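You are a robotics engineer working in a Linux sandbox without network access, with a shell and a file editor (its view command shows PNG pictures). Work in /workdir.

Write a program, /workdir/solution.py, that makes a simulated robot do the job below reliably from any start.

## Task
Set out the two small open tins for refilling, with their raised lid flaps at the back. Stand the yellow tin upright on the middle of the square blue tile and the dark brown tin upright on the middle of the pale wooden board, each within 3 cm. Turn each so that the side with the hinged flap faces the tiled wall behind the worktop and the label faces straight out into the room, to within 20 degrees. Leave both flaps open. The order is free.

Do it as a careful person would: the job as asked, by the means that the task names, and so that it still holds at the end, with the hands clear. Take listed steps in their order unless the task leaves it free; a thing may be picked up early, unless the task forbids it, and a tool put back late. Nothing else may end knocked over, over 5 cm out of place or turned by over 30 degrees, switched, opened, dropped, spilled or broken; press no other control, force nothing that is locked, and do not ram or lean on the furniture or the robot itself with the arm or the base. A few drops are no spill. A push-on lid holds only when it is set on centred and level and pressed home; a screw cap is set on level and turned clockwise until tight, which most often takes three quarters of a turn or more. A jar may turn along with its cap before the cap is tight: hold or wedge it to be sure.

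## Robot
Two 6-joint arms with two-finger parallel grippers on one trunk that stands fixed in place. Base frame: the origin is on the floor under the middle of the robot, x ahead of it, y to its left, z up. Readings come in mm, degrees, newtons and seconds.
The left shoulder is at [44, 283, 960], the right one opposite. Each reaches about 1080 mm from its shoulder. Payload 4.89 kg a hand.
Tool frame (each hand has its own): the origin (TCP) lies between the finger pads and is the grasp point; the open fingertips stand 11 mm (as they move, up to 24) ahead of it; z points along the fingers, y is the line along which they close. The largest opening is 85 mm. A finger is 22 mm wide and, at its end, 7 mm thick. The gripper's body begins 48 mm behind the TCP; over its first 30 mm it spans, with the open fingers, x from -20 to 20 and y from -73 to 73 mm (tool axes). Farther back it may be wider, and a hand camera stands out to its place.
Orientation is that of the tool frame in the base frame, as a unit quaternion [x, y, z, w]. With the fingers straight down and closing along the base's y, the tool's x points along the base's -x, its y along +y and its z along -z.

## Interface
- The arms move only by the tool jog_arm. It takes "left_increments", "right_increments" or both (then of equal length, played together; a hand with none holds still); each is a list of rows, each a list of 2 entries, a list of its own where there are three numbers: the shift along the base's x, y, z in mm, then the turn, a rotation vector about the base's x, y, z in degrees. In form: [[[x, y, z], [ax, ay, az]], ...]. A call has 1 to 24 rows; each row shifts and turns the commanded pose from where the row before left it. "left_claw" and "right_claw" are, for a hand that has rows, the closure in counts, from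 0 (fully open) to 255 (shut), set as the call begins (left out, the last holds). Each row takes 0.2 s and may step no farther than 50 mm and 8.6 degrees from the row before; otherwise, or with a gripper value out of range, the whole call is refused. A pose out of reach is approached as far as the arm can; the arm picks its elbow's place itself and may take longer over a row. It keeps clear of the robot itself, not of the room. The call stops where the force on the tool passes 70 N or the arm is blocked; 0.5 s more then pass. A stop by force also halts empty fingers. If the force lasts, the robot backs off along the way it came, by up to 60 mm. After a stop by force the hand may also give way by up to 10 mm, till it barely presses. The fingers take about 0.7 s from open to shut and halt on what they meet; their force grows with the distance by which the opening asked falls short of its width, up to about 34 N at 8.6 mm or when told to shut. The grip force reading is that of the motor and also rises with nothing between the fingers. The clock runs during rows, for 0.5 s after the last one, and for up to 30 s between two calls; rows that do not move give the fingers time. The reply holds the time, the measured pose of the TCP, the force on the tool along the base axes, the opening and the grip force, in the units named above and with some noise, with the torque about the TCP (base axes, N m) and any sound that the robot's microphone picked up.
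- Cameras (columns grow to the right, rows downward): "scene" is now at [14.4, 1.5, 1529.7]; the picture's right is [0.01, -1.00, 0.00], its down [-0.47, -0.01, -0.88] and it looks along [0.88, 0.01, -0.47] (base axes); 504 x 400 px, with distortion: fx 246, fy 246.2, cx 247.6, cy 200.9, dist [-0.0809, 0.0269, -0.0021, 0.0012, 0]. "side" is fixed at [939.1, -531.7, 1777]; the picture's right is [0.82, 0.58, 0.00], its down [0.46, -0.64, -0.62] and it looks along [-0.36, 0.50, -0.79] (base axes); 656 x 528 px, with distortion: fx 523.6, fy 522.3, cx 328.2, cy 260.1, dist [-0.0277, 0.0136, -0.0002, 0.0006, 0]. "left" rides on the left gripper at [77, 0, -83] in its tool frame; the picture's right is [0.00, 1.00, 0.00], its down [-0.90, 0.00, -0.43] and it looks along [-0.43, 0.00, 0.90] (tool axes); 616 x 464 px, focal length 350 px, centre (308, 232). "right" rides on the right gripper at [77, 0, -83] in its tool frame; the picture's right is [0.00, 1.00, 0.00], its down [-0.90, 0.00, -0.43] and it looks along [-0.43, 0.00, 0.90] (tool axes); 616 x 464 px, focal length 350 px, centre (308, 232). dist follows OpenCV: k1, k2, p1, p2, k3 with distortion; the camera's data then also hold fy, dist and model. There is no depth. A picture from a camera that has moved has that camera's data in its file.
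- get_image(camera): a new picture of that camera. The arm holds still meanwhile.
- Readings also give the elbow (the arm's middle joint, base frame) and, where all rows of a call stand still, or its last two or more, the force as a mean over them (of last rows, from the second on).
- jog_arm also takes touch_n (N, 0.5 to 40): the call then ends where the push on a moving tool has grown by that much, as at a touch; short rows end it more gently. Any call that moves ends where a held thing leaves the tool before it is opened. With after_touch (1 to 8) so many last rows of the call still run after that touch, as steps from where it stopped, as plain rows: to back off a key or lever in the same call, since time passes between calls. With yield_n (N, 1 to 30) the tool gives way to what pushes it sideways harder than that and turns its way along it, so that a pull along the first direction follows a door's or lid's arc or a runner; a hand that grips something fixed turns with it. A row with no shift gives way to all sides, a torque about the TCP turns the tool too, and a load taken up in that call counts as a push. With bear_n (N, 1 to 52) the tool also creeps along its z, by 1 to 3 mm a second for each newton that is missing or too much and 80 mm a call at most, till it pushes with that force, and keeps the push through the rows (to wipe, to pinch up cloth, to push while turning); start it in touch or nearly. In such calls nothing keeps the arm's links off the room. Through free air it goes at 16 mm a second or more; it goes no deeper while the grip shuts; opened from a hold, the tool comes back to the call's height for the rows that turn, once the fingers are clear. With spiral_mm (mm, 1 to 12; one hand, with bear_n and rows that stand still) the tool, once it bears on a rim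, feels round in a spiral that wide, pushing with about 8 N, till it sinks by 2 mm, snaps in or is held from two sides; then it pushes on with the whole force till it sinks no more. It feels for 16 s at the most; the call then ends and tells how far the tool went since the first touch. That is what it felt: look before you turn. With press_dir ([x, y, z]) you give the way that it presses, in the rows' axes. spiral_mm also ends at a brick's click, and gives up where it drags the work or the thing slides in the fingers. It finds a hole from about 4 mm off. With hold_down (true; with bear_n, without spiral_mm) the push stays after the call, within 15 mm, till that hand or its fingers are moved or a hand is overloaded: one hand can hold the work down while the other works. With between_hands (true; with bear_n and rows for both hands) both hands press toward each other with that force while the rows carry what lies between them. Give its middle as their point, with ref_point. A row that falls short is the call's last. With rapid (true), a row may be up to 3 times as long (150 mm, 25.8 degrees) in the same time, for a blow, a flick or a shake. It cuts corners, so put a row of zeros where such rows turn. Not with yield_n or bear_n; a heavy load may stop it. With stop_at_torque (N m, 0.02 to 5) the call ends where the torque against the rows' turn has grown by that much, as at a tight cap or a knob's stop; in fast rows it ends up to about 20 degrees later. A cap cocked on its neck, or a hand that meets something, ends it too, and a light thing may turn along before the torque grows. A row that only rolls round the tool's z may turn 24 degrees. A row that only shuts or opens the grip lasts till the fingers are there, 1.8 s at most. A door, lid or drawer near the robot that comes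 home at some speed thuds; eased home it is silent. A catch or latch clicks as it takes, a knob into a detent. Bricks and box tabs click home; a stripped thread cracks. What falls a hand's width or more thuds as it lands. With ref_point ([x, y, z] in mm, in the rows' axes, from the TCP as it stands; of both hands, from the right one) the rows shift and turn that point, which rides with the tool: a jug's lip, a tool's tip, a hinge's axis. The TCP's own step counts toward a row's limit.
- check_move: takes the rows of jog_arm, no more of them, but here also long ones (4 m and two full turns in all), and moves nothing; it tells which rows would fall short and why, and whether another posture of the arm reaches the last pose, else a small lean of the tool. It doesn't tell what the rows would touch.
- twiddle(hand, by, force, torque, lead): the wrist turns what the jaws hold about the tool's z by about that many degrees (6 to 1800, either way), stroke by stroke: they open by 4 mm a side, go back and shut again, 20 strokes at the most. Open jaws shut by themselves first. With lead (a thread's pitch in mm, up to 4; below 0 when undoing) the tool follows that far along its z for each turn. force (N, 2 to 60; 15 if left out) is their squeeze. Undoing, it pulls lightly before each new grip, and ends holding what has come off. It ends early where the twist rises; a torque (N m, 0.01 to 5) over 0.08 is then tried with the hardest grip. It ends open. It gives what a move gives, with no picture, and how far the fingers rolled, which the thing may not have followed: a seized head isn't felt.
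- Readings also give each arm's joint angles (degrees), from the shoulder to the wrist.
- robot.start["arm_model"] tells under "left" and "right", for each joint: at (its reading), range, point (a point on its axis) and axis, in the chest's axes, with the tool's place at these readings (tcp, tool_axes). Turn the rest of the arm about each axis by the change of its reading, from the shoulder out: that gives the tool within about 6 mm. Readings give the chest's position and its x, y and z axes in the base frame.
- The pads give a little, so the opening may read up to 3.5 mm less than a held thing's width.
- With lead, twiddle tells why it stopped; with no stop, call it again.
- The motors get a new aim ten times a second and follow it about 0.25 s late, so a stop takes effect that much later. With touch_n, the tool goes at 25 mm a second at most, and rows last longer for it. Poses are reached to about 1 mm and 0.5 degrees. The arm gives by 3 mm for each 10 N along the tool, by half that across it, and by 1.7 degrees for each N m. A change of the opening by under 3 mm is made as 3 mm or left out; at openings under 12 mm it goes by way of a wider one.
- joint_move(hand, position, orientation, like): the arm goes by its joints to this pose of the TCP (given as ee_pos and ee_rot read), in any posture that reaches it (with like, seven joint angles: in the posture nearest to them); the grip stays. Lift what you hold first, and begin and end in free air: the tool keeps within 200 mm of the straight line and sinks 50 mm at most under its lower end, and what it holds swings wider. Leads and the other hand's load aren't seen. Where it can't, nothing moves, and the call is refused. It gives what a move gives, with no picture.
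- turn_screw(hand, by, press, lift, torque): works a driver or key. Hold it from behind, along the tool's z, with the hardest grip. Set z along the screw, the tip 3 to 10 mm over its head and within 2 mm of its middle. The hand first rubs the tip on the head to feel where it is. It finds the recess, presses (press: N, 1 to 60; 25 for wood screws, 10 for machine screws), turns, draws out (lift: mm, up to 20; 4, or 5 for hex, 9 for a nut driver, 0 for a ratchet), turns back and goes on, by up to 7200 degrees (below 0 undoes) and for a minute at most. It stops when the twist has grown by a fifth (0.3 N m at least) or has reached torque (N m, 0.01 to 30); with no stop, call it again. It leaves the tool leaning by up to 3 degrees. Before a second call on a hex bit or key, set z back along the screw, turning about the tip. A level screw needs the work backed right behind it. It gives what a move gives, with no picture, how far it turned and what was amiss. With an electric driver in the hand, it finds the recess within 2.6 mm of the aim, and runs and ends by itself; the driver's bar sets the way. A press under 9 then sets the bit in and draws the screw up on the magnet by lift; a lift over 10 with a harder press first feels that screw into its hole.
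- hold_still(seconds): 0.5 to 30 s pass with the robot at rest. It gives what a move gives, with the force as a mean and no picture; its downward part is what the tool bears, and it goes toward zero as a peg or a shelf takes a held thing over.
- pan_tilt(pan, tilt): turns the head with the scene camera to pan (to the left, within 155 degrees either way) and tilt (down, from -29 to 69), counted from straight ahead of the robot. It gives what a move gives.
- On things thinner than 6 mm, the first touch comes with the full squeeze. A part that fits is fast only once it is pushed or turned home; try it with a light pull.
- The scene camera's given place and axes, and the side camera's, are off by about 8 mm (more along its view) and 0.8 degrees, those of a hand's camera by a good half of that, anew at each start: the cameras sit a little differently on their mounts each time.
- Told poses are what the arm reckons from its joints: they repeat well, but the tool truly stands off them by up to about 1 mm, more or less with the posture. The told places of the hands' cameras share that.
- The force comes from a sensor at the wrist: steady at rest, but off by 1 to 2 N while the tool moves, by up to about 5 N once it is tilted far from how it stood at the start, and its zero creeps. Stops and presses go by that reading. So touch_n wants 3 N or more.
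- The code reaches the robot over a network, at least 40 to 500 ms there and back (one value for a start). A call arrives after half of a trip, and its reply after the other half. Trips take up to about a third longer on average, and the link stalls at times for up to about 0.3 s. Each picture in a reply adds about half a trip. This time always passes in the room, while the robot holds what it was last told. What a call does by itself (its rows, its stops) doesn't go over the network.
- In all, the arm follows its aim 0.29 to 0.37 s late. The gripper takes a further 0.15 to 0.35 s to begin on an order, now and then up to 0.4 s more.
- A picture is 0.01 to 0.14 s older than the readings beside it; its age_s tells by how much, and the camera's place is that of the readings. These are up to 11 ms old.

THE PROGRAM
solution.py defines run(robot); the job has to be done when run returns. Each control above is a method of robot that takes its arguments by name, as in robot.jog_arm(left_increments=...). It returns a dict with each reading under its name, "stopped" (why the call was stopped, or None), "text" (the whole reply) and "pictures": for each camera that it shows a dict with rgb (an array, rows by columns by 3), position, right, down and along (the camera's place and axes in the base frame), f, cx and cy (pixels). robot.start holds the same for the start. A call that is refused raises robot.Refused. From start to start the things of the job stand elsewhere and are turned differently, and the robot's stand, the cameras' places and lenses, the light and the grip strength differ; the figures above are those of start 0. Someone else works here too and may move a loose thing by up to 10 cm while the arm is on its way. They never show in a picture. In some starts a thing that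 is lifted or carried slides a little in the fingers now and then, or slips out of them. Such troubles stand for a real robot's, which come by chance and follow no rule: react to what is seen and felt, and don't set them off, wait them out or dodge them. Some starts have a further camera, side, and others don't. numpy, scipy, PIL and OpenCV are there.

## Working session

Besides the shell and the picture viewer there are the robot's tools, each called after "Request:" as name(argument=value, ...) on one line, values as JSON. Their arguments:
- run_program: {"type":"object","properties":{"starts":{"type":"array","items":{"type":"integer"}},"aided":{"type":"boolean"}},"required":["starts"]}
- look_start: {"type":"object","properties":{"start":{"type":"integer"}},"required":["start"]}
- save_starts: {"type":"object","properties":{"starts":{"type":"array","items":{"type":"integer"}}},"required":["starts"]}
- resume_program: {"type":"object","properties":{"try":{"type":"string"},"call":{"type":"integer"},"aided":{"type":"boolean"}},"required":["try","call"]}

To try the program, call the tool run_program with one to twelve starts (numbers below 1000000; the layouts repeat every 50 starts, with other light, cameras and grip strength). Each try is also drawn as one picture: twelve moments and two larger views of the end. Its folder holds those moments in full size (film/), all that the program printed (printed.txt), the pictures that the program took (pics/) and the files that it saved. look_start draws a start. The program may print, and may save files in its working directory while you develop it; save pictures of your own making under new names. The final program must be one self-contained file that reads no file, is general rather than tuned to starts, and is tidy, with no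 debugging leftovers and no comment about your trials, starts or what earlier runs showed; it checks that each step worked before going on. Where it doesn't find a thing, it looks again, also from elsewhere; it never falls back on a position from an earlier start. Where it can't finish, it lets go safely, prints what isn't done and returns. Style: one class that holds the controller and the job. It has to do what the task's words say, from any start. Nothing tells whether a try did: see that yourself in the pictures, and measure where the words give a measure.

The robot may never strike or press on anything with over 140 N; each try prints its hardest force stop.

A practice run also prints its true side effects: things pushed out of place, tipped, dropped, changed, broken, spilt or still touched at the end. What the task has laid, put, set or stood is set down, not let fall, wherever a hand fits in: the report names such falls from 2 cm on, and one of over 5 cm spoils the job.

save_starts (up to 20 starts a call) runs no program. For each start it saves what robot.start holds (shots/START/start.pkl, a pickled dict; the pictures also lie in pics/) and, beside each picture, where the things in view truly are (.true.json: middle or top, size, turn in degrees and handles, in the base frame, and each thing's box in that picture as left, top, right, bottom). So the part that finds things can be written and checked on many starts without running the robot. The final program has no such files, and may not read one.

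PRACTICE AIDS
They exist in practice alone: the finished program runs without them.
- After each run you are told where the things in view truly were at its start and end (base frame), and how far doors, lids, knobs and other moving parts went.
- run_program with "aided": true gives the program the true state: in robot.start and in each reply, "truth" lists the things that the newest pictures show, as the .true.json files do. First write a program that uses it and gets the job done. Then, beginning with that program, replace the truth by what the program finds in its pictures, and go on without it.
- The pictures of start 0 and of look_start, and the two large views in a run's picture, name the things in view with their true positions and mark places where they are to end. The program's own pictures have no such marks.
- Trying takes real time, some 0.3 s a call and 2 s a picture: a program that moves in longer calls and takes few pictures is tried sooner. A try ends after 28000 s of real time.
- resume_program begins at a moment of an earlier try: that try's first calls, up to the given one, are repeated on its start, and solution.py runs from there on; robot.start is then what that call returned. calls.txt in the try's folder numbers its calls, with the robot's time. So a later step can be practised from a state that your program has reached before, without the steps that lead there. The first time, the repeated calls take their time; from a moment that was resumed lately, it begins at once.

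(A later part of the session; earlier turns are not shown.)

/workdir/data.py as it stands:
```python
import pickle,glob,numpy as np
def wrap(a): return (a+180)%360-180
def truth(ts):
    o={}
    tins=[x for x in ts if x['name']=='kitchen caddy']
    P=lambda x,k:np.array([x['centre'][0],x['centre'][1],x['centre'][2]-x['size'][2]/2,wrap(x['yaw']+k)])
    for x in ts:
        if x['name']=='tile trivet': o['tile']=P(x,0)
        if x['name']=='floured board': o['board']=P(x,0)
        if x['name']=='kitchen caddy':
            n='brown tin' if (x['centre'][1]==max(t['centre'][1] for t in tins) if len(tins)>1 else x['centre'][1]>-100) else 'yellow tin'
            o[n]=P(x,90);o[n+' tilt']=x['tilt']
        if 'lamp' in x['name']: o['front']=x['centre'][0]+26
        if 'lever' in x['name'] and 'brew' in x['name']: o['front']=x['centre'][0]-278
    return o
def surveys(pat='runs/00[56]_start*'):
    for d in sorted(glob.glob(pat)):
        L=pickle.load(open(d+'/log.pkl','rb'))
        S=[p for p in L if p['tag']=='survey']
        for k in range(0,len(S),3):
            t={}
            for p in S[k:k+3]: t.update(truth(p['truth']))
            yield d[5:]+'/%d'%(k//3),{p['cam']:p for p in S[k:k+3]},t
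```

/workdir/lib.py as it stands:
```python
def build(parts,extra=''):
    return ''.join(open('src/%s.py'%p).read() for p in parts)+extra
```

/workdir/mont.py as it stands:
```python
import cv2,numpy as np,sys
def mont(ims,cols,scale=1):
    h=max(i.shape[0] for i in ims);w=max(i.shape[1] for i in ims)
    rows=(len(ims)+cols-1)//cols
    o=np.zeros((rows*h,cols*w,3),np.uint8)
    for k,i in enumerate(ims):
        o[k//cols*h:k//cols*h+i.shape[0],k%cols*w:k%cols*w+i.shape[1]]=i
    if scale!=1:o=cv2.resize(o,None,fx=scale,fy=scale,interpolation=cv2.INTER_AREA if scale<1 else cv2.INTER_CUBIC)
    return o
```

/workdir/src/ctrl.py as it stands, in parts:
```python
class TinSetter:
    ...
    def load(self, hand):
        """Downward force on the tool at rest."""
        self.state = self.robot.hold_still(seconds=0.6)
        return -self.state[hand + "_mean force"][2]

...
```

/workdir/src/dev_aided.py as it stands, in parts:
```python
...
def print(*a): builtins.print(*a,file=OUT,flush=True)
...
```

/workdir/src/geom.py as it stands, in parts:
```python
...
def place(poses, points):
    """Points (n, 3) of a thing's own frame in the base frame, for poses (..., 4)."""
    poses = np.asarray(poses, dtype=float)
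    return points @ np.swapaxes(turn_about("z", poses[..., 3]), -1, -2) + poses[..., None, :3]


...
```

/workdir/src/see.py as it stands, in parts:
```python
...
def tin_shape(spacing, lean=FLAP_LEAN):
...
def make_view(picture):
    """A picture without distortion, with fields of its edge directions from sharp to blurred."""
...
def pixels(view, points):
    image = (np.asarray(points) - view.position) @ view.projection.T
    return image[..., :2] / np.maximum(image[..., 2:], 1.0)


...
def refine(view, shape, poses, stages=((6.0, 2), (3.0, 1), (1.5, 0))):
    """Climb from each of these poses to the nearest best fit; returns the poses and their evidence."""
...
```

Request:
run_program(starts=[8,9,10,11,12,13,14,15,16,17,18,19], aided=true)

```text
start 8: the program ran to its end; ended at 97 s after 69 calls; force stops 0; side effects: none; picture: runs/007_start8/film.png
truly, at the start (base frame, mm): kitchen caddy middle [821.0, 230.0, 955.0], turned 7.0 degrees; floured board middle [860.0, 20.0, 906.0], turned 180.0 degrees; kitchen caddy middle [784.0, -420.0, 955.0], turned 49.0 degrees; tile trivet middle [845.0, -188.0, 906.0], turned 73.0 degrees; kitchen caddy lid middle [739.0, -381.0, 1056.0], turned to 105.0 degrees (shut 0.0, open 105.0); gas cooker oven lamp button middle [659.0, -555.0, 822.0], slid to -0.0 (shut 0.0, open 4.0)
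truly, at the end (base frame, mm): kitchen caddy middle [860.0, 20.0, 967.0], turned -90.0 degrees; floured board middle [860.0, 20.0, 906.0], turned 180.0 degrees; kitchen caddy middle [845.0, -189.0, 967.0], turned -90.0 degrees; tile trivet middle [845.0, -188.0, 906.0], turned 73.0 degrees
truly, parts that move: kitchen caddy lid turns from 0 (shut) to 105 (open) degrees: 105 at the start, 105 to 105 on the way, 105 at the end; gas cooker oven lamp button slides from 0 (shut) to 4 (open) mm: -0 at the start, -0 to -0 on the way, -0 at the end; kitchen caddy lid turns from 0 (shut) to 105 (open) degrees: 105 at the start, 105 to 105 on the way, 105 at the end; kitchen caddy lid turns from 0 (shut) to 105 (open) degrees: 105 at the start, 105 to 105 on the way, 105 at the end; capsule coffee machine brew lever turns from -24 (shut) to 24 (open) degrees: -24 at the start, -24 to -24 on the way, -24 at the end; capsule coffee machine power button slides from 0 (shut) to 4 (open) mm: -0 at the start, -0 to -0 on the way, -0 at the end; capsule coffee machine lid turns from 0 (shut) to 80 (open) degrees: -0 at the start, -0 to -0 on the way, -0 at the end; microwave time dial turns from 0 (shut) to 330 (open) degrees: 0 at the start, 0 to 0 on the way, 0 at the end

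start 9: the program ran to its end; ended at 134 s after 94 calls; force stops 0; side effects: none; picture: runs/007_start9/film.png
truly, at the start (base frame, mm): kitchen caddy middle [745.0, 215.0, 955.0], turned -105.0 degrees; floured board middle [860.0, -30.0, 906.0], turned -180.0 degrees; kitchen caddy middle [897.0, -455.0, 955.0], turned 85.0 degrees; tile trivet middle [778.0, -245.0, 906.0], turned 105.0 degrees; kitchen caddy lid middle [802.0, 199.0, 1056.0], turned to 105.0 degrees (shut 0.0, open 105.0); kitchen caddy lid middle [838.0, -450.0, 1056.0], turned to 105.0 degrees (shut 0.0, open 105.0); capsule coffee machine brew lever middle [963.0, 261.0, 1123.0], turned to -24.0 degrees (shut -24.0, open 24.0)
truly, at the end (base frame, mm): kitchen caddy middle [860.0, -30.0, 967.0], turned -90.0 degrees; floured board middle [860.0, -30.0, 906.0], turned -180.0 degrees; kitchen caddy middle [777.0, -245.0, 967.0], turned -90.0 degrees; tile trivet middle [778.0, -245.0, 906.0], turned 105.0 degrees; kitchen caddy lid middle [836.0, -245.0, 1068.0], turned to 105.0 degrees (shut 0.0, open 105.0)
truly, parts that move: kitchen caddy lid turns from 0 (shut) to 105 (open) degrees: 105 at the start, 105 to 105 on the way, 105 at the end; kitchen caddy lid turns from 0 (shut) to 105 (open) degrees: 105 at the start, 105 to 105 on the way, 105 at the end; capsule coffee machine brew lever turns from -24 (shut) to 24 (open) degrees: -24 at the start, -24 to -24 on the way, -24 at the end; capsule coffee machine power button slides from 0 (shut) to 4 (open) mm: -0 at the start, -0 to -0 on the way, -0 at the end; capsule coffee machine lid turns from 0 (shut) to 80 (open) degrees: -0 at the start, -0 to -0 on the way, -0 at the end; kitchen caddy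 lid turns from 0 (shut) to 105 (open) degrees: 105 at the start, 105 to 105 on the way, 105 at the end; kitchen caddy lid turns from 0 (shut) to 105 (open) degrees: 105 at the start, 105 to 105 on the way, 105 at the end; kitchen caddy lid turns from 0 (shut) to 105 (open) degrees: 105 at the start, 105 to 105 on the way, 105 at the end

start 10: the program ran to its end; ended at 136 s after 95 calls; force stops 0; side effects: none; picture: runs/007_start10/film.png
truly, at the start (base frame, mm): kitchen caddy middle [750.0, 322.0, 955.0], turned 145.0 degrees; floured board middle [860.0, 20.0, 906.0], turned 180.0 degrees; kitchen caddy middle [899.0, -453.0, 955.0], turned 112.0 degrees; tile trivet middle [920.0, -276.0, 906.0], turned 96.0 degrees; kitchen caddy lid middle [716.0, 273.0, 1056.0], turned to 105.0 degrees (shut 0.0, open 105.0); kitchen caddy lid middle [844.0, -476.0, 1056.0], turned to 105.0 degrees (shut 0.0, open 105.0)
truly, at the end (base frame, mm): kitchen caddy middle [861.0, 21.0, 967.0], turned -90.0 degrees; floured board middle [860.0, 20.0, 906.0], turned 180.0 degrees; kitchen caddy middle [919.0, -276.0, 967.0], turned -90.0 degrees; tile trivet middle [920.0, -276.0, 906.0], turned 96.0 degrees
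truly, parts that move: kitchen caddy lid turns from 0 (shut) to 105 (open) degrees: 105 at the start, 105 to 105 on the way, 105 at the end; kitchen caddy lid turns from 0 (shut) to 105 (open) degrees: 105 at the start, 105 to 105 on the way, 105 at the end; kitchen caddy lid turns from 0 (shut) to 105 (open) degrees: 105 at the start, 105 to 105 on the way, 105 at the end; capsule coffee machine brew lever turns from -24 (shut) to 24 (open) degrees: -24 at the start, -24 to -24 on the way, -24 at the end; capsule coffee machine power button slides from 0 (shut) to 4 (open) mm: -0 at the start, -0 to -0 on the way, -0 at the end; microwave time dial turns from 0 (shut) to 330 (open) degrees: 0 at the start, 0 to 0 on the way, 0 at the end; capsule coffee machine lid turns from 0 (shut) to 80 (open) degrees: -0 at the start, -0 to -0 on the way, -0 at the end; kitchen caddy lid turns from 0 (shut) to 105 (open) degrees: 105 at the start, 105 to 105 on the way, 105 at the end

start 11: the program ran to its end; ended at 91 s after 68 calls; force stops 0; side effects: none; picture: runs/007_start11/film.png
truly, at the start (base frame, mm): kitchen caddy middle [798.0, 222.0, 955.0], turned -18.0 degrees; floured board middle [860.0, -30.0, 906.0], turned 180.0 degrees; kitchen caddy middle [757.0, -485.0, 955.0], turned -125.0 degrees; tile trivet middle [855.0, -256.0, 906.0], turned 81.0 degrees; kitchen caddy lid middle [817.0, 278.0, 1056.0], turned to 105.0 degrees (shut 0.0, open 105.0); kitchen caddy lid middle [805.0, -520.0, 1056.0], turned to 105.0 degrees (shut 0.0, open 105.0); capsule coffee machine brew lever middle [963.0, 261.0, 1123.0], turned to -24.0 degrees (shut -24.0, open 24.0)
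truly, at the end (base frame, mm): kitchen caddy middle [861.0, -30.0, 967.0], turned -90.0 degrees; floured board middle [860.0, -30.0, 906.0], turned 180.0 degrees; kitchen caddy middle [855.0, -257.0, 967.0], turned -90.0 degrees; tile trivet middle [855.0, -256.0, 906.0], turned 81.0 degrees
truly, parts that move: kitchen caddy lid turns from 0 (shut) to 105 (open) degrees: 105 at the start, 105 to 105 on the way, 105 at the end; kitchen caddy lid turns from 0 (shut) to 105 (open) degrees: 105 at the start, 105 to 105 on the way, 105 at the end; capsule coffee machine brew lever turns from -24 (shut) to 24 (open) degrees: -24 at the start, -24 to -24 on the way, -24 at the end; kitchen caddy lid turns from 0 (shut) to 105 (open) degrees: 105 at the start, 105 to 105 on the way, 105 at the end; capsule coffee machine power button slides from 0 (shut) to 4 (open) mm: -0 at the start, -0 to -0 on the way, -0 at the end; capsule coffee machine lid turns from 0 (shut) to 80 (open) degrees: -0 at the start, -0 to -0 on the way, -0 at the end; microwave time dial turns from 0 (shut) to 330 (open) degrees: 0 at the start, 0 to 0 on the way, 0 at the end; gas cooker oven lamp button slides from 0 (shut) to 4 (open) mm: -0 at the start, -0 to -0 on the way, -0 at the end

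start 12: the program ran to its end; ended at 103 s after 70 calls; force stops 0; side effects: none; picture: runs/007_start12/film.png
truly, at the start (base frame, mm): kitchen caddy middle [727.0, 311.0, 955.0], turned -132.0 degrees; floured board middle [810.0, -30.0, 906.0], turned 180.0 degrees; kitchen caddy middle [864.0, -418.0, 955.0], turned 95.0 degrees; tile trivet middle [732.0, -238.0, 906.0], turned 101.0 degrees; kitchen caddy lid middle [771.0, 271.0, 1056.0], turned to 105.0 degrees (shut 0.0, open 105.0); capsule coffee machine brew lever middle [913.0, 261.0, 1123.0], turned to -24.0 degrees (shut -24.0, open 24.0); capsule coffee machine power button middle [921.0, 327.0, 1128.0], slid to -0.0 (shut 0.0, open 4.0); kitchen caddy lid middle [805.0, -424.0, 1056.0], turned to 105.0 degrees (shut 0.0, open 105.0); capsule coffee machine lid middle [991.0, 295.0, 1187.0], turned to -0.0 degrees (shut 0.0, open 80.0); microwave time dial middle [881.0, 476.0, 1048.0], turned to 0.0 degrees (shut 0.0, open 330.0)
truly, at the end (base frame, mm): kitchen caddy middle [809.0, -30.0, 967.0], turned -90.0 degrees; floured board middle [810.0, -30.0, 906.0], turned 180.0 degrees; kitchen caddy middle [732.0, -239.0, 967.0], turned -90.0 degrees; tile trivet middle [732.0, -238.0, 906.0], turned 101.0 degrees; kitchen caddy lid middle [791.0, -239.0, 1068.0], turned to 105.0 degrees (shut 0.0, open 105.0); capsule coffee machine brew lever middle [913.0, 261.0, 1123.0], turned to -24.0 degrees (shut -24.0, open 24.0); capsule coffee machine power button middle [921.0, 327.0, 1128.0], slid to -0.0 (shut 0.0, open 4.0)
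truly, parts that move: kitchen caddy lid turns from 0 (shut) to 105 (open) degrees: 105 at the start, 105 to 105 on the way, 105 at the end; capsule coffee machine brew lever turns from -24 (shut) to 24 (open) degrees: -24 at the start, -24 to -24 on the way, -24 at the end; capsule coffee machine power button slides from 0 (shut) to 4 (open) mm: -0 at the start, -0 to -0 on the way, -0 at the end; kitchen caddy lid turns from 0 (shut) to 105 (open) degrees: 105 at the start, 105 to 105 on the way, 105 at the end; capsule coffee machine lid turns from 0 (shut) to 80 (open) degrees: -0 at the start, -0 to -0 on the way, -0 at the end; microwave time dial turns from 0 (shut) to 330 (open) degrees: 0 at the start, 0 to 0 on the way, 0 at the end; gas stop cock lever turns from 90 (shut) to 0 (open) degrees: 0 at the start, 0 to 0 on the way, 0 at the end; gas cooker large ring knob turns from 0 (shut) to 160 (open) degrees: 0 at the start, 0 to 0 on the way, 0 at the end

start 13: the program ran to its end; ended at 141 s after 92 calls; force stops 0; side effects: none; picture: runs/007_start13/film.png
truly, at the start (base frame, mm): kitchen caddy middle [794.0, 411.0, 955.0], turned -47.0 degrees; floured board middle [860.0, 20.0, 906.0], turned 180.0 degrees; kitchen caddy middle [848.0, -399.0, 955.0], turned 178.0 degrees; tile trivet middle [966.0, -209.0, 906.0], turned -81.0 degrees; kitchen caddy lid middle [846.0, -459.0, 1056.0], turned to 105.0 degrees (shut 0.0, open 105.0)
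truly, at the end (base frame, mm): kitchen caddy middle [860.0, 21.0, 967.0], turned -90.0 degrees; floured board middle [860.0, 20.0, 906.0], turned 180.0 degrees; kitchen caddy middle [968.0, -210.0, 967.0], turned -89.0 degrees; tile trivet middle [966.0, -209.0, 906.0], turned -81.0 degrees
truly, parts that move: kitchen caddy lid turns from 0 (shut) to 105 (open) degrees: 105 at the start, 104.9 to 105 on the way, 105 at the end; kitchen caddy lid turns from 0 (shut) to 105 (open) degrees: 105 at the start, 105 to 105 on the way, 105 at the end; capsule coffee machine power button slides from 0 (shut) to 4 (open) mm: -0 at the start, -0 to -0 on the way, -0 at the end; capsule coffee machine brew lever turns from -24 (shut) to 24 (open) degrees: -24 at the start, -24 to -24 on the way, -24 at the end; microwave time dial turns from 0 (shut) to 330 (open) degrees: 0 at the start, 0 to 0 on the way, 0 at the end; capsule coffee machine lid turns from 0 (shut) to 80 (open) degrees: -0 at the start, -0 to -0 on the way, -0 at the end; microwave start button slides from 0 (shut) to 2 (open) mm: -0 at the start, -0 to -0 on the way, -0 at the end; kitchen caddy lid turns from 0 (shut) to 105 (open) degrees: 105 at the start, 105 to 105 on the way, 105 at the end

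start 14: the program ran to its end; ended at 109 s after 68 calls; force stops 0; side effects: none; picture: runs/007_start14/film.png
truly, at the start (base frame, mm): kitchen caddy middle [777.0, 239.0, 955.0], turned -153.0 degrees; floured board middle [860.0, -30.0, 906.0], turned 180.0 degrees; kitchen caddy middle [797.0, -455.0, 955.0], turned -119.0 degrees; tile trivet middle [924.0, -251.0, 906.0], turned -100.0 degrees; kitchen caddy lid middle [804.0, 186.0, 1056.0], turned to 105.0 degrees (shut 0.0, open 105.0); kitchen caddy lid middle [848.0, -484.0, 1056.0], turned to 105.0 degrees (shut 0.0, open 105.0); capsule coffee machine brew lever middle [963.0, 261.0, 1123.0], turned to -24.0 degrees (shut -24.0, open 24.0)
truly, at the end (base frame, mm): kitchen caddy middle [860.0, -29.0, 967.0], turned -90.0 degrees; floured board middle [860.0, -30.0, 906.0], turned 180.0 degrees; kitchen caddy middle [924.0, -252.0, 967.0], turned -90.0 degrees; tile trivet middle [924.0, -251.0, 906.0], turned -100.0 degrees
truly, parts that move: kitchen caddy lid turns from 0 (shut) to 105 (open) degrees: 105 at the start, 105 to 105 on the way, 105 at the end; kitchen caddy lid turns from 0 (shut) to 105 (open) degrees: 105 at the start, 105 to 105 on the way, 105 at the end; capsule coffee machine brew lever turns from -24 (shut) to 24 (open) degrees: -24 at the start, -24 to -24 on the way, -24 at the end; kitchen caddy lid turns from 0 (shut) to 105 (open) degrees: 105 at the start, 105 to 105 on the way, 105 at the end; capsule coffee machine power button slides from 0 (shut) to 4 (open) mm: -0 at the start, -0 to -0 on the way, -0 at the end; capsule coffee machine lid turns from 0 (shut) to 80 (open) degrees: -0 at the start, -0 to -0 on the way, -0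 at the end; microwave time dial turns from 0 (shut) to 330 (open) degrees: 0 at the start, 0 to 0 on the way, 0 at the end; gas cooker oven lamp button slides from 0 (shut) to 4 (open) mm: -0 at the start, -0 to -0 on the way, -0 at the end

start 15: the program ran to its end; ended at 91 s after 68 calls; force stops 0; side effects: none; picture: runs/007_start15/film.png
truly, at the start (base frame, mm): kitchen caddy middle [674.0, 334.0, 955.0], turned -30.0 degrees; floured board middle [760.0, 20.0, 906.0], turned 180.0 degrees; kitchen caddy middle [869.0, -327.0, 955.0], turned -91.0 degrees; tile trivet middle [717.0, -212.0, 906.0], turned -82.0 degrees; kitchen caddy lid middle [704.0, 385.0, 1056.0], turned to 105.0 degrees (shut 0.0, open 105.0); kitchen caddy lid middle [928.0, -329.0, 1056.0], turned to 105.0 degrees (shut 0.0, open 105.0); capsule coffee machine brew lever middle [863.0, 311.0, 1123.0], turned to -24.0 degrees (shut -24.0, open 24.0); capsule coffee machine power button middle [871.0, 377.0, 1128.0], slid to -0.0 (shut 0.0, open 4.0); gas cooker oven lamp button middle [559.0, -555.0, 822.0], slid to -0.0 (shut 0.0, open 4.0); capsule coffee machine lid middle [941.0, 345.0, 1187.0], turned to -0.0 degrees (shut 0.0, open 80.0)
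truly, at the end (base frame, mm): kitchen caddy middle [759.0, 20.0, 967.0], turned -90.0 degrees; floured board middle [760.0, 20.0, 906.0], turned 180.0 degrees; kitchen caddy middle [716.0, -211.0, 967.0], turned -90.0 degrees; tile trivet middle [717.0, -212.0, 906.0], turned -82.0 degrees; kitchen caddy lid middle [776.0, -211.0, 1068.0], turned to 105.0 degrees (shut 0.0, open 105.0); capsule coffee machine brew lever middle [863.0, 311.0, 1123.0], turned to -24.0 degrees (shut -24.0, open 24.0); capsule coffee machine power button middle [871.0, 377.0, 1128.0], slid to -0.0 (shut 0.0, open 4.0); kitchen caddy lid middle [818.0, 20.0, 1068.0], turned to 105.0 degrees (shut 0.0, open 105.0); capsule coffee machine lid middle [941.0, 345.0, 1187.0], turned to -0.0 degrees (shut 0.0, open 80.0)
truly, parts that move: kitchen caddy lid turns from 0 (shut) to 105 (open) degrees: 105 at the start, 105 to 105 on the way, 105 at the end; kitchen caddy lid turns from 0 (shut) to 105 (open) degrees: 105 at the start, 105 to 105 on the way, 105 at the end; capsule coffee machine brew lever turns from -24 (shut) to 24 (open) degrees: -24 at the start, -24 to -24 on the way, -24 at the end; capsule coffee machine power button slides from 0 (shut) to 4 (open) mm: -0 at the start, -0 to -0 on the way, -0 at the end; gas cooker oven lamp button slides from 0 (shut) to 4 (open) mm: -0 at the start, -0 to -0 on the way, -0 at the end; capsule coffee machine lid turns from 0 (shut) to 80 (open) degrees: -0 at the start, -0 to -0 on the way, -0 at the end; kitchen caddy lid turns from 0 (shut) to 105 (open) degrees: 105 at the start, 105 to 105 on the way, 105 at the end; microwave time dial turns from 0 (shut) to 330 (open) degrees: 0 at the start, 0 to 0 on the way, 0 at the end

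start 16: the program ran to its end; ended at 122 s after 89 calls; force stops 0; side effects: none; picture: runs/007_start16/film.png
truly, at the start (base frame, mm): kitchen caddy middle [766.0, 193.0, 955.0], turned 122.0 degrees; floured board middle [824.0, -16.0, 906.0], turned -179.0 degrees; kitchen caddy middle [751.0, -383.0, 955.0], turned -131.0 degrees; tile trivet middle [958.0, -338.0, 906.0], turned -131.0 degrees; kitchen caddy lid middle [796.0, -422.0, 1056.0], turned to 105.0 degrees (shut 0.0, open 105.0)
truly, at the end (base frame, mm): kitchen caddy middle [823.0, -17.0, 967.0], turned -90.0 degrees; floured board middle [824.0, -16.0, 906.0], turned -179.0 degrees; kitchen caddy middle [958.0, -338.0, 967.0], turned -90.0 degrees; tile trivet middle [958.0, -338.0, 906.0], turned -131.0 degrees
truly, parts that move: kitchen caddy lid turns from 0 (shut) to 105 (open) degrees: 105 at the start, 89.4 to 105 on the way, 89.4 at the end; kitchen caddy lid turns from 0 (shut) to 105 (open) degrees: 105 at the start, 105 to 105 on the way, 105 at the end; kitchen caddy lid turns from 0 (shut) to 105 (open) degrees: 105 at the start, 105 to 105 on the way, 105 at the end; capsule coffee machine brew lever turns from -24 (shut) to 24 (open) degrees: -24 at the start, -24 to -24 on the way, -24 at the end; capsule coffee machine power button slides from 0 (shut) to 4 (open) mm: -0 at the start, -0 to -0 on the way, -0 at the end; capsule coffee machine lid turns from 0 (shut) to 80 (open) degrees: -0 at the start, -0 to -0 on the way, -0 at the end; gas cooker oven lamp button slides from 0 (shut) to 4 (open) mm: -0 at the start, -0 to -0 on the way, -0 at the end; gas cooker large ring knob turns from 0 (shut) to 160 (open) degrees: -0 at the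 start, -0 to -0 on the way, -0 at the end

start 17: the program ran to its end; ended at 123 s after 69 calls; force stops 0; side effects: none; picture: runs/007_start17/film.png
truly, at the start (base frame, mm): kitchen caddy middle [766.0, 284.0, 955.0], turned -29.0 degrees; floured board middle [810.0, -30.0, 906.0], turned 180.0 degrees; kitchen caddy middle [858.0, -494.0, 955.0], turned 154.0 degrees; tile trivet middle [921.0, -244.0, 906.0], turned 85.0 degrees; kitchen caddy lid middle [832.0, -548.0, 1056.0], turned to 105.0 degrees (shut 0.0, open 105.0); gas cooker oven lamp button middle [609.0, -605.0, 822.0], slid to -0.0 (shut 0.0, open 4.0); kitchen caddy lid middle [795.0, 335.0, 1056.0], turned to 105.0 degrees (shut 0.0, open 105.0); gas cooker large ring knob middle [602.0, -690.0, 834.0], turned to -0.0 degrees (shut 0.0, open 160.0)
truly, at the end (base frame, mm): kitchen caddy middle [810.0, -30.0, 967.0], turned -90.0 degrees; floured board middle [810.0, -30.0, 906.0], turned 180.0 degrees; kitchen caddy middle [923.0, -244.0, 967.0], turned -90.0 degrees; tile trivet middle [921.0, -244.0, 906.0], turned 85.0 degrees; capsule coffee machine brew lever middle [913.0, 261.0, 1123.0], turned to -24.0 degrees (shut -24.0, open 24.0); capsule coffee machine power button middle [921.0, 327.0, 1128.0], slid to -0.0 (shut 0.0, open 4.0)
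truly, parts that move: kitchen caddy lid turns from 0 (shut) to 105 (open) degrees: 105 at the start, 105 to 105 on the way, 105 at the end; gas cooker oven lamp button slides from 0 (shut) to 4 (open) mm: -0 at the start, -0 to -0 on the way, -0 at the end; kitchen caddy lid turns from 0 (shut) to 105 (open) degrees: 105 at the start, 105 to 105 on the way, 105 at the end; gas cooker large ring knob turns from 0 (shut) to 160 (open) degrees: -0 at the start, -0 to -0 on the way, -0 at the end; capsule coffee machine brew lever turns from -24 (shut) to 24 (open) degrees: -24 at the start, -24 to -24 on the way, -24 at the end; capsule coffee machine power button slides from 0 (shut) to 4 (open) mm: -0 at the start, -0 to -0 on the way, -0 at the end; kitchen caddy lid turns from 0 (shut) to 105 (open) degrees: 105 at the start, 105 to 105 on the way, 105 at the end; capsule coffee machine lid turns from 0 (shut) to 80 (open) degrees: -0 at the start, -0 to -0 on the way, -0 at the end

start 18: the program ran to its end; ended at 138 s after 94 calls; force stops 0; side effects: none; picture: runs/007_start18/film.png
truly, at the start (base frame, mm): kitchen caddy middle [689.0, 325.0, 955.0], turned -106.0 degrees; floured board middle [810.0, 20.0, 906.0], turned 180.0 degrees; kitchen caddy middle [911.0, -242.0, 955.0], turned 94.0 degrees; tile trivet middle [727.0, -213.0, 906.0], turned -175.0 degrees; kitchen caddy lid middle [746.0, 308.0, 1056.0], turned to 105.0 degrees (shut 0.0, open 105.0); kitchen caddy lid middle [852.0, -247.0, 1056.0], turned to 105.0 degrees (shut 0.0, open 105.0); capsule coffee machine brew lever middle [913.0, 311.0, 1123.0], turned to -24.0 degrees (shut -24.0, open 24.0); capsule coffee machine power button middle [921.0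, 377.0, 1128.0], slid to -0.0 (shut 0.0, open 4.0)
truly, at the end (base frame, mm): kitchen caddy middle [809.0, 21.0, 967.0], turned -90.0 degrees; floured board middle [810.0, 20.0, 906.0], turned 180.0 degrees; kitchen caddy middle [727.0, -214.0, 967.0], turned -90.0 degrees; tile trivet middle [727.0, -213.0, 906.0], turned -175.0 degrees; kitchen caddy lid middle [786.0, -214.0, 1068.0], turned to 105.0 degrees (shut 0.0, open 105.0); capsule coffee machine brew lever middle [913.0, 311.0, 1123.0], turned to -24.0 degrees (shut -24.0, open 24.0)
truly, parts that move: kitchen caddy lid turns from 0 (shut) to 105 (open) degrees: 105 at the start, 105 to 105 on the way, 105 at the end; kitchen caddy lid turns from 0 (shut) to 105 (open) degrees: 105 at the start, 105 to 105 on the way, 105 at the end; capsule coffee machine brew lever turns from -24 (shut) to 24 (open) degrees: -24 at the start, -24 to -24 on the way, -24 at the end; capsule coffee machine power button slides from 0 (shut) to 4 (open) mm: -0 at the start, -0 to -0 on the way, -0 at the end; microwave time dial turns from 0 (shut) to 330 (open) degrees: 0 at the start, 0 to 0 on the way, 0 at the end; capsule coffee machine lid turns from 0 (shut) to 80 (open) degrees: -0 at the start, -0 to -0 on the way, -0 at the end; kitchen caddy lid turns from 0 (shut) to 105 (open) degrees: 105 at the start, 105 to 105 on the way, 105 at the end; kitchen caddy lid turns from 0 (shut) to 105 (open) degrees: 105 at the start, 105 to 105 on the way, 105 at the end

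start 19: the program ran to its end; ended at 142 s after 88 calls; force stops 0; side effects: none; picture: runs/007_start19/film.png
truly, at the start (base frame, mm): kitchen caddy middle [809.0, 231.0, 955.0], turned -26.0 degrees; floured board middle [860.0, 20.0, 906.0], turned 180.0 degrees; kitchen caddy middle [947.0, -378.0, 955.0], turned -142.0 degrees; tile trivet middle [961.0, -197.0, 906.0], turned 162.0 degrees; kitchen caddy lid middle [835.0, 284.0, 1056.0], turned to 105.0 degrees (shut 0.0, open 105.0)
truly, at the end (base frame, mm): kitchen caddy middle [860.0, 20.0, 967.0], turned -90.0 degrees; floured board middle [860.0, 20.0, 906.0], turned 180.0 degrees; kitchen caddy middle [960.0, -199.0, 967.0], turned -90.0 degrees; tile trivet middle [961.0, -197.0, 906.0], turned 162.0 degrees
truly, parts that move: kitchen caddy lid turns from 0 (shut) to 105 (open) degrees: 105 at the start, 105 to 105 on the way, 105 at the end; capsule coffee machine brew lever turns from -24 (shut) to 24 (open) degrees: -24 at the start, -24 to -24 on the way, -24 at the end; capsule coffee machine power button slides from 0 (shut) to 4 (open) mm: -0 at the start, -0 to -0 on the way, -0 at the end; capsule coffee machine lid turns from 0 (shut) to 80 (open) degrees: -0 at the start, -0 to -0 on the way, -0 at the end; microwave time dial turns from 0 (shut) to 330 (open) degrees: 0 at the start, 0 to 0 on the way, 0 at the end; kitchen caddy lid turns from 0 (shut) to 105 (open) degrees: 105 at the start, 105 to 105 on the way, 105 at the end; kitchen caddy lid turns from 0 (shut) to 105 (open) degrees: 105 at the start, 105 to 105 on the way, 105 at the end; kitchen caddy lid turns from 0 (shut) to 105 (open) degrees: 105 at the start, 105 to 105 on the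 way, 105 at the end
```

```bash
cd /workdir && for i in 8 9 10 11 12 13 14 15 16 17 18 19; do echo "== $i"; grep -E "EVENT" runs/007_start$i/dev.txt | cut -c1-150 | grep -vE "lifted True [23]\.[0-9] [23]\.[0-9] \[ ?-?[0-3]\. +-?[0-3]\. +-?[0-3]\. +-?[0-2]\.\]" ; done
```

```text
== 8
EVENT carried True 2.3 2.9 [ 0. -1. -1.  0.] 1 goal moved [0. 0. 0. 0.]
EVENT after yellow tin [ 0. -1.  0.  0.] 0
EVENT carried True 3.7 2.9 [ 0.  0. -1.  0.] 1 goal moved [0. 0. 0. 0.]
EVENT after brown tin [0. 0. 0. 0.] 0
== 9
EVENT lifted True 3.1 8.0 [  0.   0. -44.   0.] 0
EVENT carried True 3.3 8.0 [ 0.  0. -1.  0.] 0 goal moved [0. 0. 0. 0.]
EVENT after yellow tin [  1.   0.   0. 110.] 0
EVENT carried True 2.5 2.8 [-1.  1. -1.  0.] 1 goal moved [0. 0. 0. 0.]
EVENT after yellow tin [-1.  0.  0.  0.] 0
EVENT lifted True 1.9 2.8 [ 0.  1. -1.  0.] 0
EVENT carried True 2.5 2.8 [-1.  0.  0.  0.] 0 goal moved [0. 0. 0. 0.]
EVENT after brown tin [0. 0. 0. 0.] 0
== 10
EVENT lifted True 2.7 3.2 [  0.   0. -44.   0.] 0
EVENT carried True -1.5 3.2 [ -21. -177.  -44. -158.] 0 goal moved [0. 0. 0. 0.]
EVENT after yellow tin [ -3. -28.   0.   0.] 0
EVENT carried True 2.9 2.8 [ -4. -29.  -1.   0.] 0 goal moved [0. 0. 0. 0.]
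EVENT after yellow tin [-1.  0.  0.  0.] 0
EVENT carried True 2.4 2.8 [1. 1. 0. 0.] 0 goal moved [0. 0. 0. 0.]
EVENT after brown tin [1. 1. 0. 0.] 0
== 11
EVENT carried True 3.1 2.7 [-1.  0. -1.  0.] 0 goal moved [0. 0. 0. 0.]
EVENT after yellow tin [ 0. -1.  0.  0.] 0
EVENT carried True 2.6 2.7 [ 1.  0. -1.  0.] 1 goal moved [0. 0. 0. 0.]
EVENT after brown tin [1. 0. 0. 0.] 0
== 12
EVENT lifted True 2.3 2.9 [  0.   0. -44.   0.] 0
EVENT carried True 2.3 2.9 [ 0. -1. -1.  0.] 1 goal moved [0. 0. 0. 0.]
EVENT after yellow tin [ 0. -1.  0.  0.] 0
EVENT carried True 2.2 2.9 [-1.  0. -1.  0.] 1 goal moved [0. 0. 0. 0.]
EVENT after brown tin [-1.  0.  0.  0.] 0
== 13
EVENT carried True 3.2 2.7 [-119. -191.   -2.  -92.] 1 goal moved [0. 0. 0. 0.]
EVENT after yellow tin [ 2. -1.  0.  1.] 0
EVENT carried False 0.3 0.0 [-49. 315. -44.  40.] 0 goal moved [0. 0. 0. 0.]
EVENT after brown tin [-49. 315. -12.  40.] 0
EVENT carried True 2.7 2.7 [0. 1. 0. 0.] 1 goal moved [0. 0. 0. 0.]
EVENT after brown tin [0. 1. 0. 0.] 0
== 14
EVENT carried True 1.4 3.1 [-128. -205.   -1.  -29.] 1 goal moved [0. 0. 0. 0.]
EVENT after yellow tin [ 0. -1.  0.  0.] 0
EVENT carried True 3.0 2.9 [ 0.  1. -2.  0.] 1 goal moved [0. 0. 0. 0.]
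EVENT after brown tin [0. 1. 0. 0.] 0
== 15
EVENT lifted True 3.2 2.9 [  0.   0. -44.   0.] 0
EVENT carried True 3.3 2.9 [-1.  0. -1.  0.] 0 goal moved [0. 0. 0. 0.]
EVENT after yellow tin [-1.  1.  0.  0.] 0
EVENT carried True 1.8 2.9 [-1.  0. -1.  0.] 0 goal moved [0. 0. 0. 0.]
EVENT after brown tin [-1.  0.  0.  0.] 0
== 16
EVENT carried True 2.9 2.8 [-207.  -45.    0.  -41.] 0 goal moved [0. 0. 0. 0.]
EVENT after yellow tin [0. 0. 0. 0.] 0
EVENT lifted True 0.5 0.0 [  1.   0. -44.   0.] 0
EVENT after brown tin [ -57.  209.  -12. -148.] 0
EVENT lifted True 2.7 2.8 [ 0.  0. -8.  0.] 1
EVENT carried True 3.2 2.8 [ -1.   0. -12.   0.] 1 goal moved [0. 0. 0. 0.]
EVENT after brown tin [-1. -1.  0.  0.] 0
== 17
EVENT carried True -0.3 2.7 [ -64. -251.   -1. -116.] 0 goal moved [0. 0. 0. 0.]
EVENT after yellow tin [2. 0. 0. 0.] 0
EVENT carried True 2.5 2.7 [ 0.  1. -2.  0.] 1 goal moved [0. 0. 0. 0.]
EVENT after brown tin [0. 0. 0. 0.] 0
== 18
EVENT lifted True 2.7 8.0 [  0.   0. -44.   0.] 0
EVENT carried True 6.2 8.0 [ 1. -1. -1.  0.] 0 goal moved [0. 0. 0. 0.]
EVENT after yellow tin [ -1.   0.   0. -60.] 0
EVENT carried True 3.4 2.8 [-1. -1. -2.  0.] 1 goal moved [0. 0. 0. 0.]
EVENT after yellow tin [ 0. -1.  0.  0.] 0
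EVENT carried True 2.9 2.8 [-1.  0. -5.  0.] 0 goal moved [0. 0. 0. 0.]
EVENT after brown tin [-1.  1.  0.  0.] 0
== 19
EVENT lifted True -0.0 0.0 [  0.   0. -44.   0.] 0
EVENT after yellow tin [ -58. -209.  -12.  -44.] 0
EVENT lifted True 3.1 3.2 [  0.   0. -44.   0.] 0
EVENT carried True 3.1 3.2 [ -58. -209.  -44.  -44.] 0 goal moved [0. 0. 0. 0.]
EVENT after yellow tin [-1. -2.  0.  0.] 0
EVENT carried True 1.9 2.9 [ 0.  1. -3.  0.] 1 goal moved [0. 0. 0. 0.]
EVENT after brown tin [0. 0. 0. 0.] 0
```

```bash
cd /workdir && cat > m1.py <<'E'
from mont import mont
import cv2,numpy as np,pickle
ims=[]
for i in (10,13,16,19):
    L=pickle.load(open(f'runs/007_start{i}/log.pkl','rb'))
    S=[p for p in L if p['tag'] in('far','near') and p['cam']=='left']
    ims+=[p['rgb'][...,::-1] for p in S[:3]+S[-2:-1]]
cv2.imwrite('v/a.png',mont(ims,4,.75))
E
python m1.py
```

```text
(no output)
```

View /workdir/v/a.png

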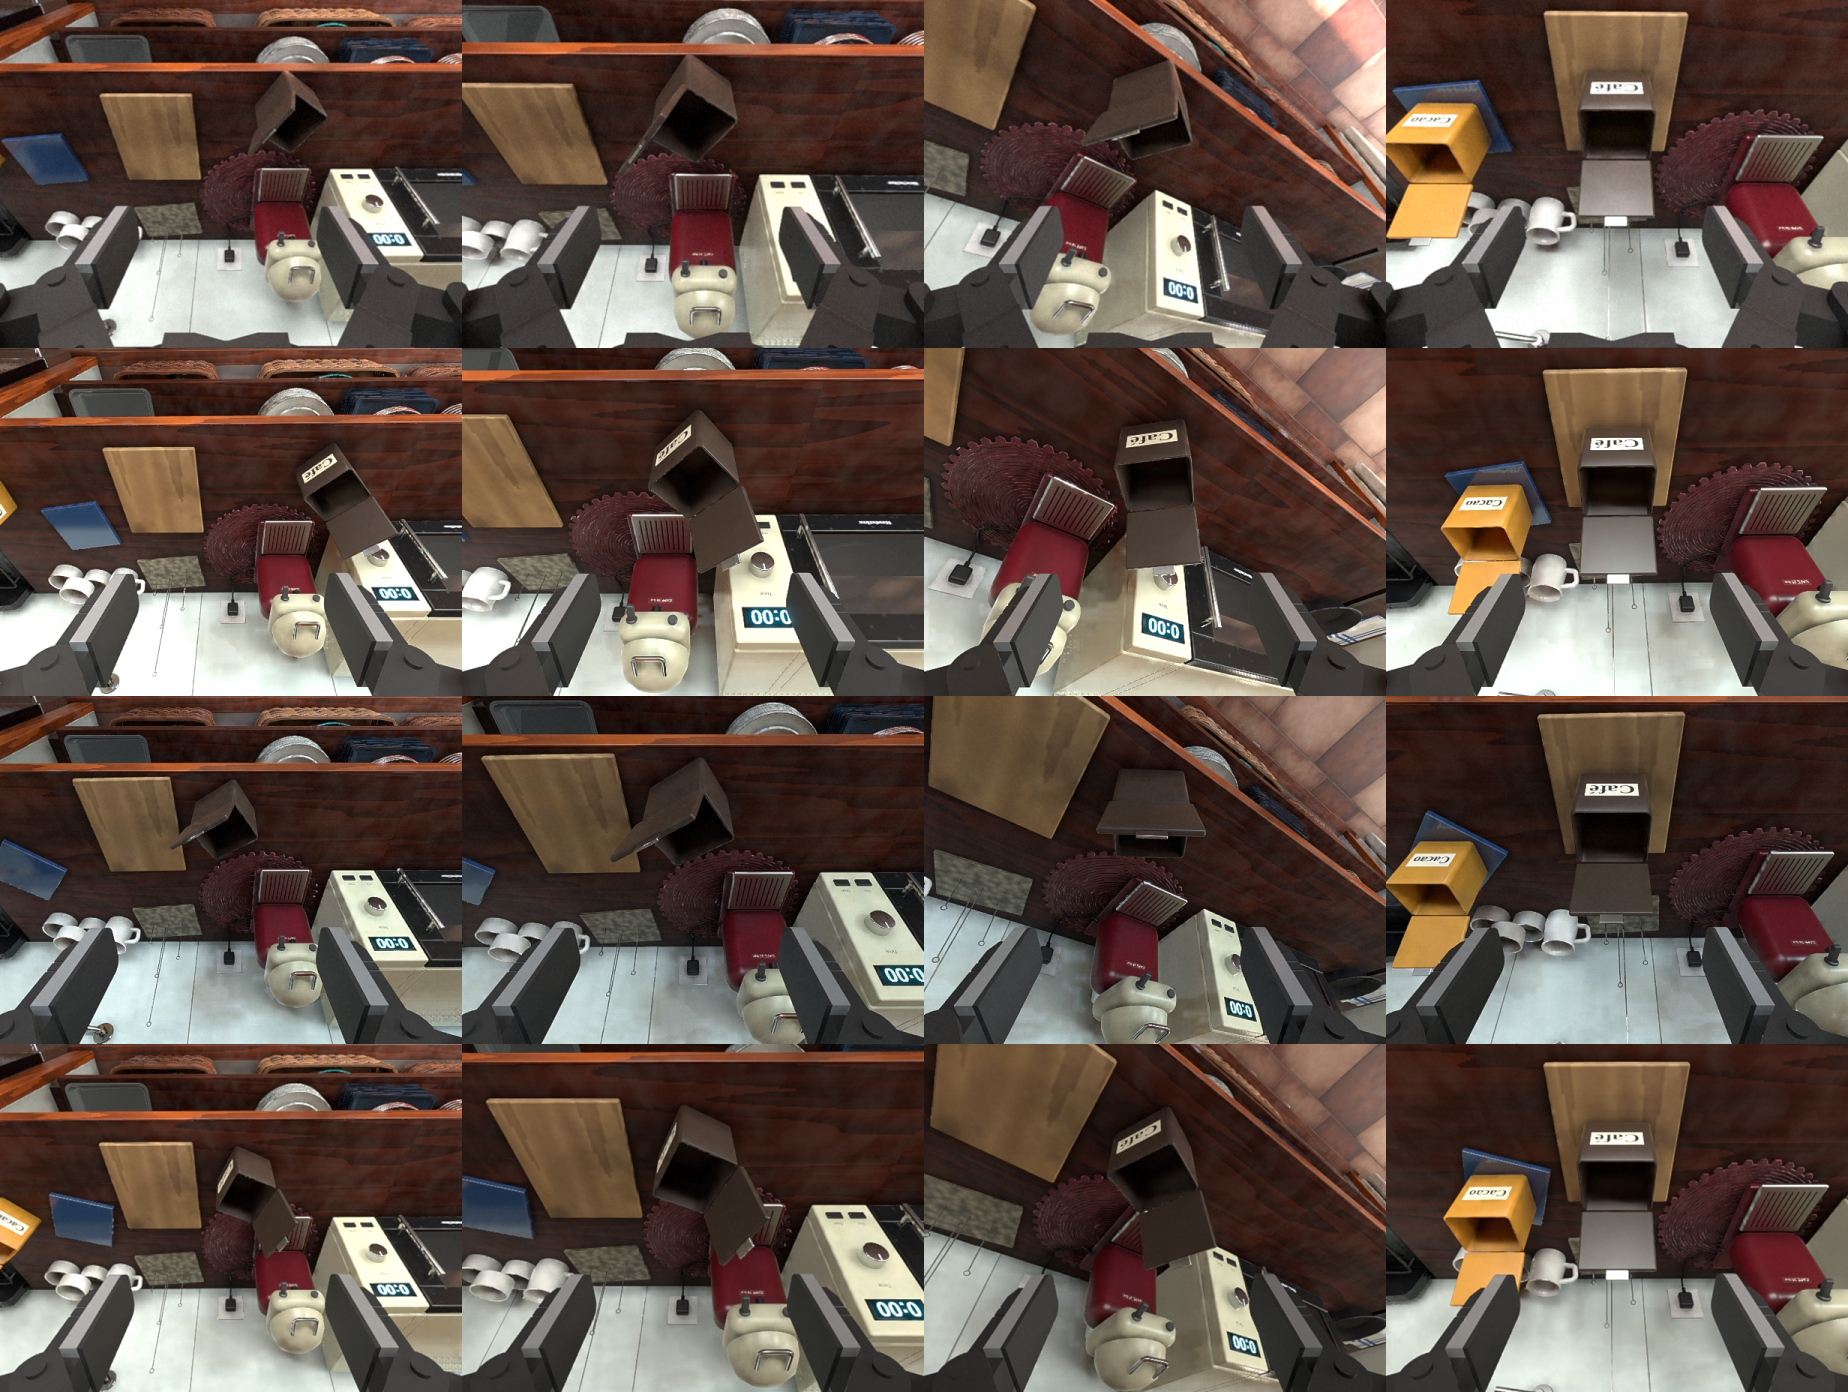

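```bash
cd /workdir && cat >> data.py <<'E'
def logs(pat='runs/007_start*'):
    for d in sorted(glob.glob(pat),key=lambda s:(s[:9],int(s.split('start')[1]))):
        yield d[5:],pickle.load(open(d+'/log.pkl','rb'))
def triples(pat='runs/007_start*'):
    for d,L in logs(pat):
        n=0
        for k,p in enumerate(L):
            if p['tag']=='far':
                t={}
                for q in L[:k+3]:
                    u=truth(q['truth']);t.update(u)
                yield '%s/%d'%(d,n),p['cam'],L[k:k+3],t;n+=1
E
cat > t4.py <<'E'
from lib import *;exec(build(['head','geom','see']))
from data import *
from mont import mont
sh=tin_shape(25)
ims=[]
for n,cam,P,t in triples():
    name='brown tin' if cam=='left' else 'yellow tin'
    if abs(t[name][3])>5: continue
    v=make_view(P[1]);q,s=refine(v,sh,t[name][None],((3,1),(1.5,0),(.7,0)))
    Y,Z=np.meshgrid(np.arange(70,-70,-.5),np.arange(125,-15,-.5))
    uv=pixels(v,place(q[0],np.stack([Y*0-45,Y,Z],-1).reshape(-1,3))).reshape(Y.shape+(2,)).astype(np.float32)
    im=cv2.remap(P[1]['rgb'],uv[...,0],uv[...,1],cv2.INTER_LINEAR)[...,::-1].copy()
    for k in range(0,280,20): im[k+10,:8]=255;im[:8,k]=255
    ims.append(im)
cv2.imwrite('v/a.png',mont(ims[:10],5))
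m=np.mean([i.min(2) for i in ims],0)
print((125-.5*np.flatnonzero(m[:,90:190].mean(1)>110))[[0,-1]],(70-.5*np.flatnonzero(m[100:150].mean(0)>110))[[0,-1]])
E
python t4.py
python - <<'E'
import sys;sys.path.insert(0,'/workdir')
import os;os.chdir('/workdir')
from data import *
for d,L in logs():
    last={}
    for p in L:
        for k,v in truth(p['truth']).items():
            if k in('tile','board','brown tin','yellow tin'):
                if k in last and np.abs(v-last[k])[:2].max()>3 and (k in('tile','board') or p['tag'] in('near','gate','hover','survey')): print(d,p['tag'],p['cam'],k,(v-last[k]).round())
                last[k]=v
E
```

```text
[71.  34.5] [ 37.  -37.5]
```

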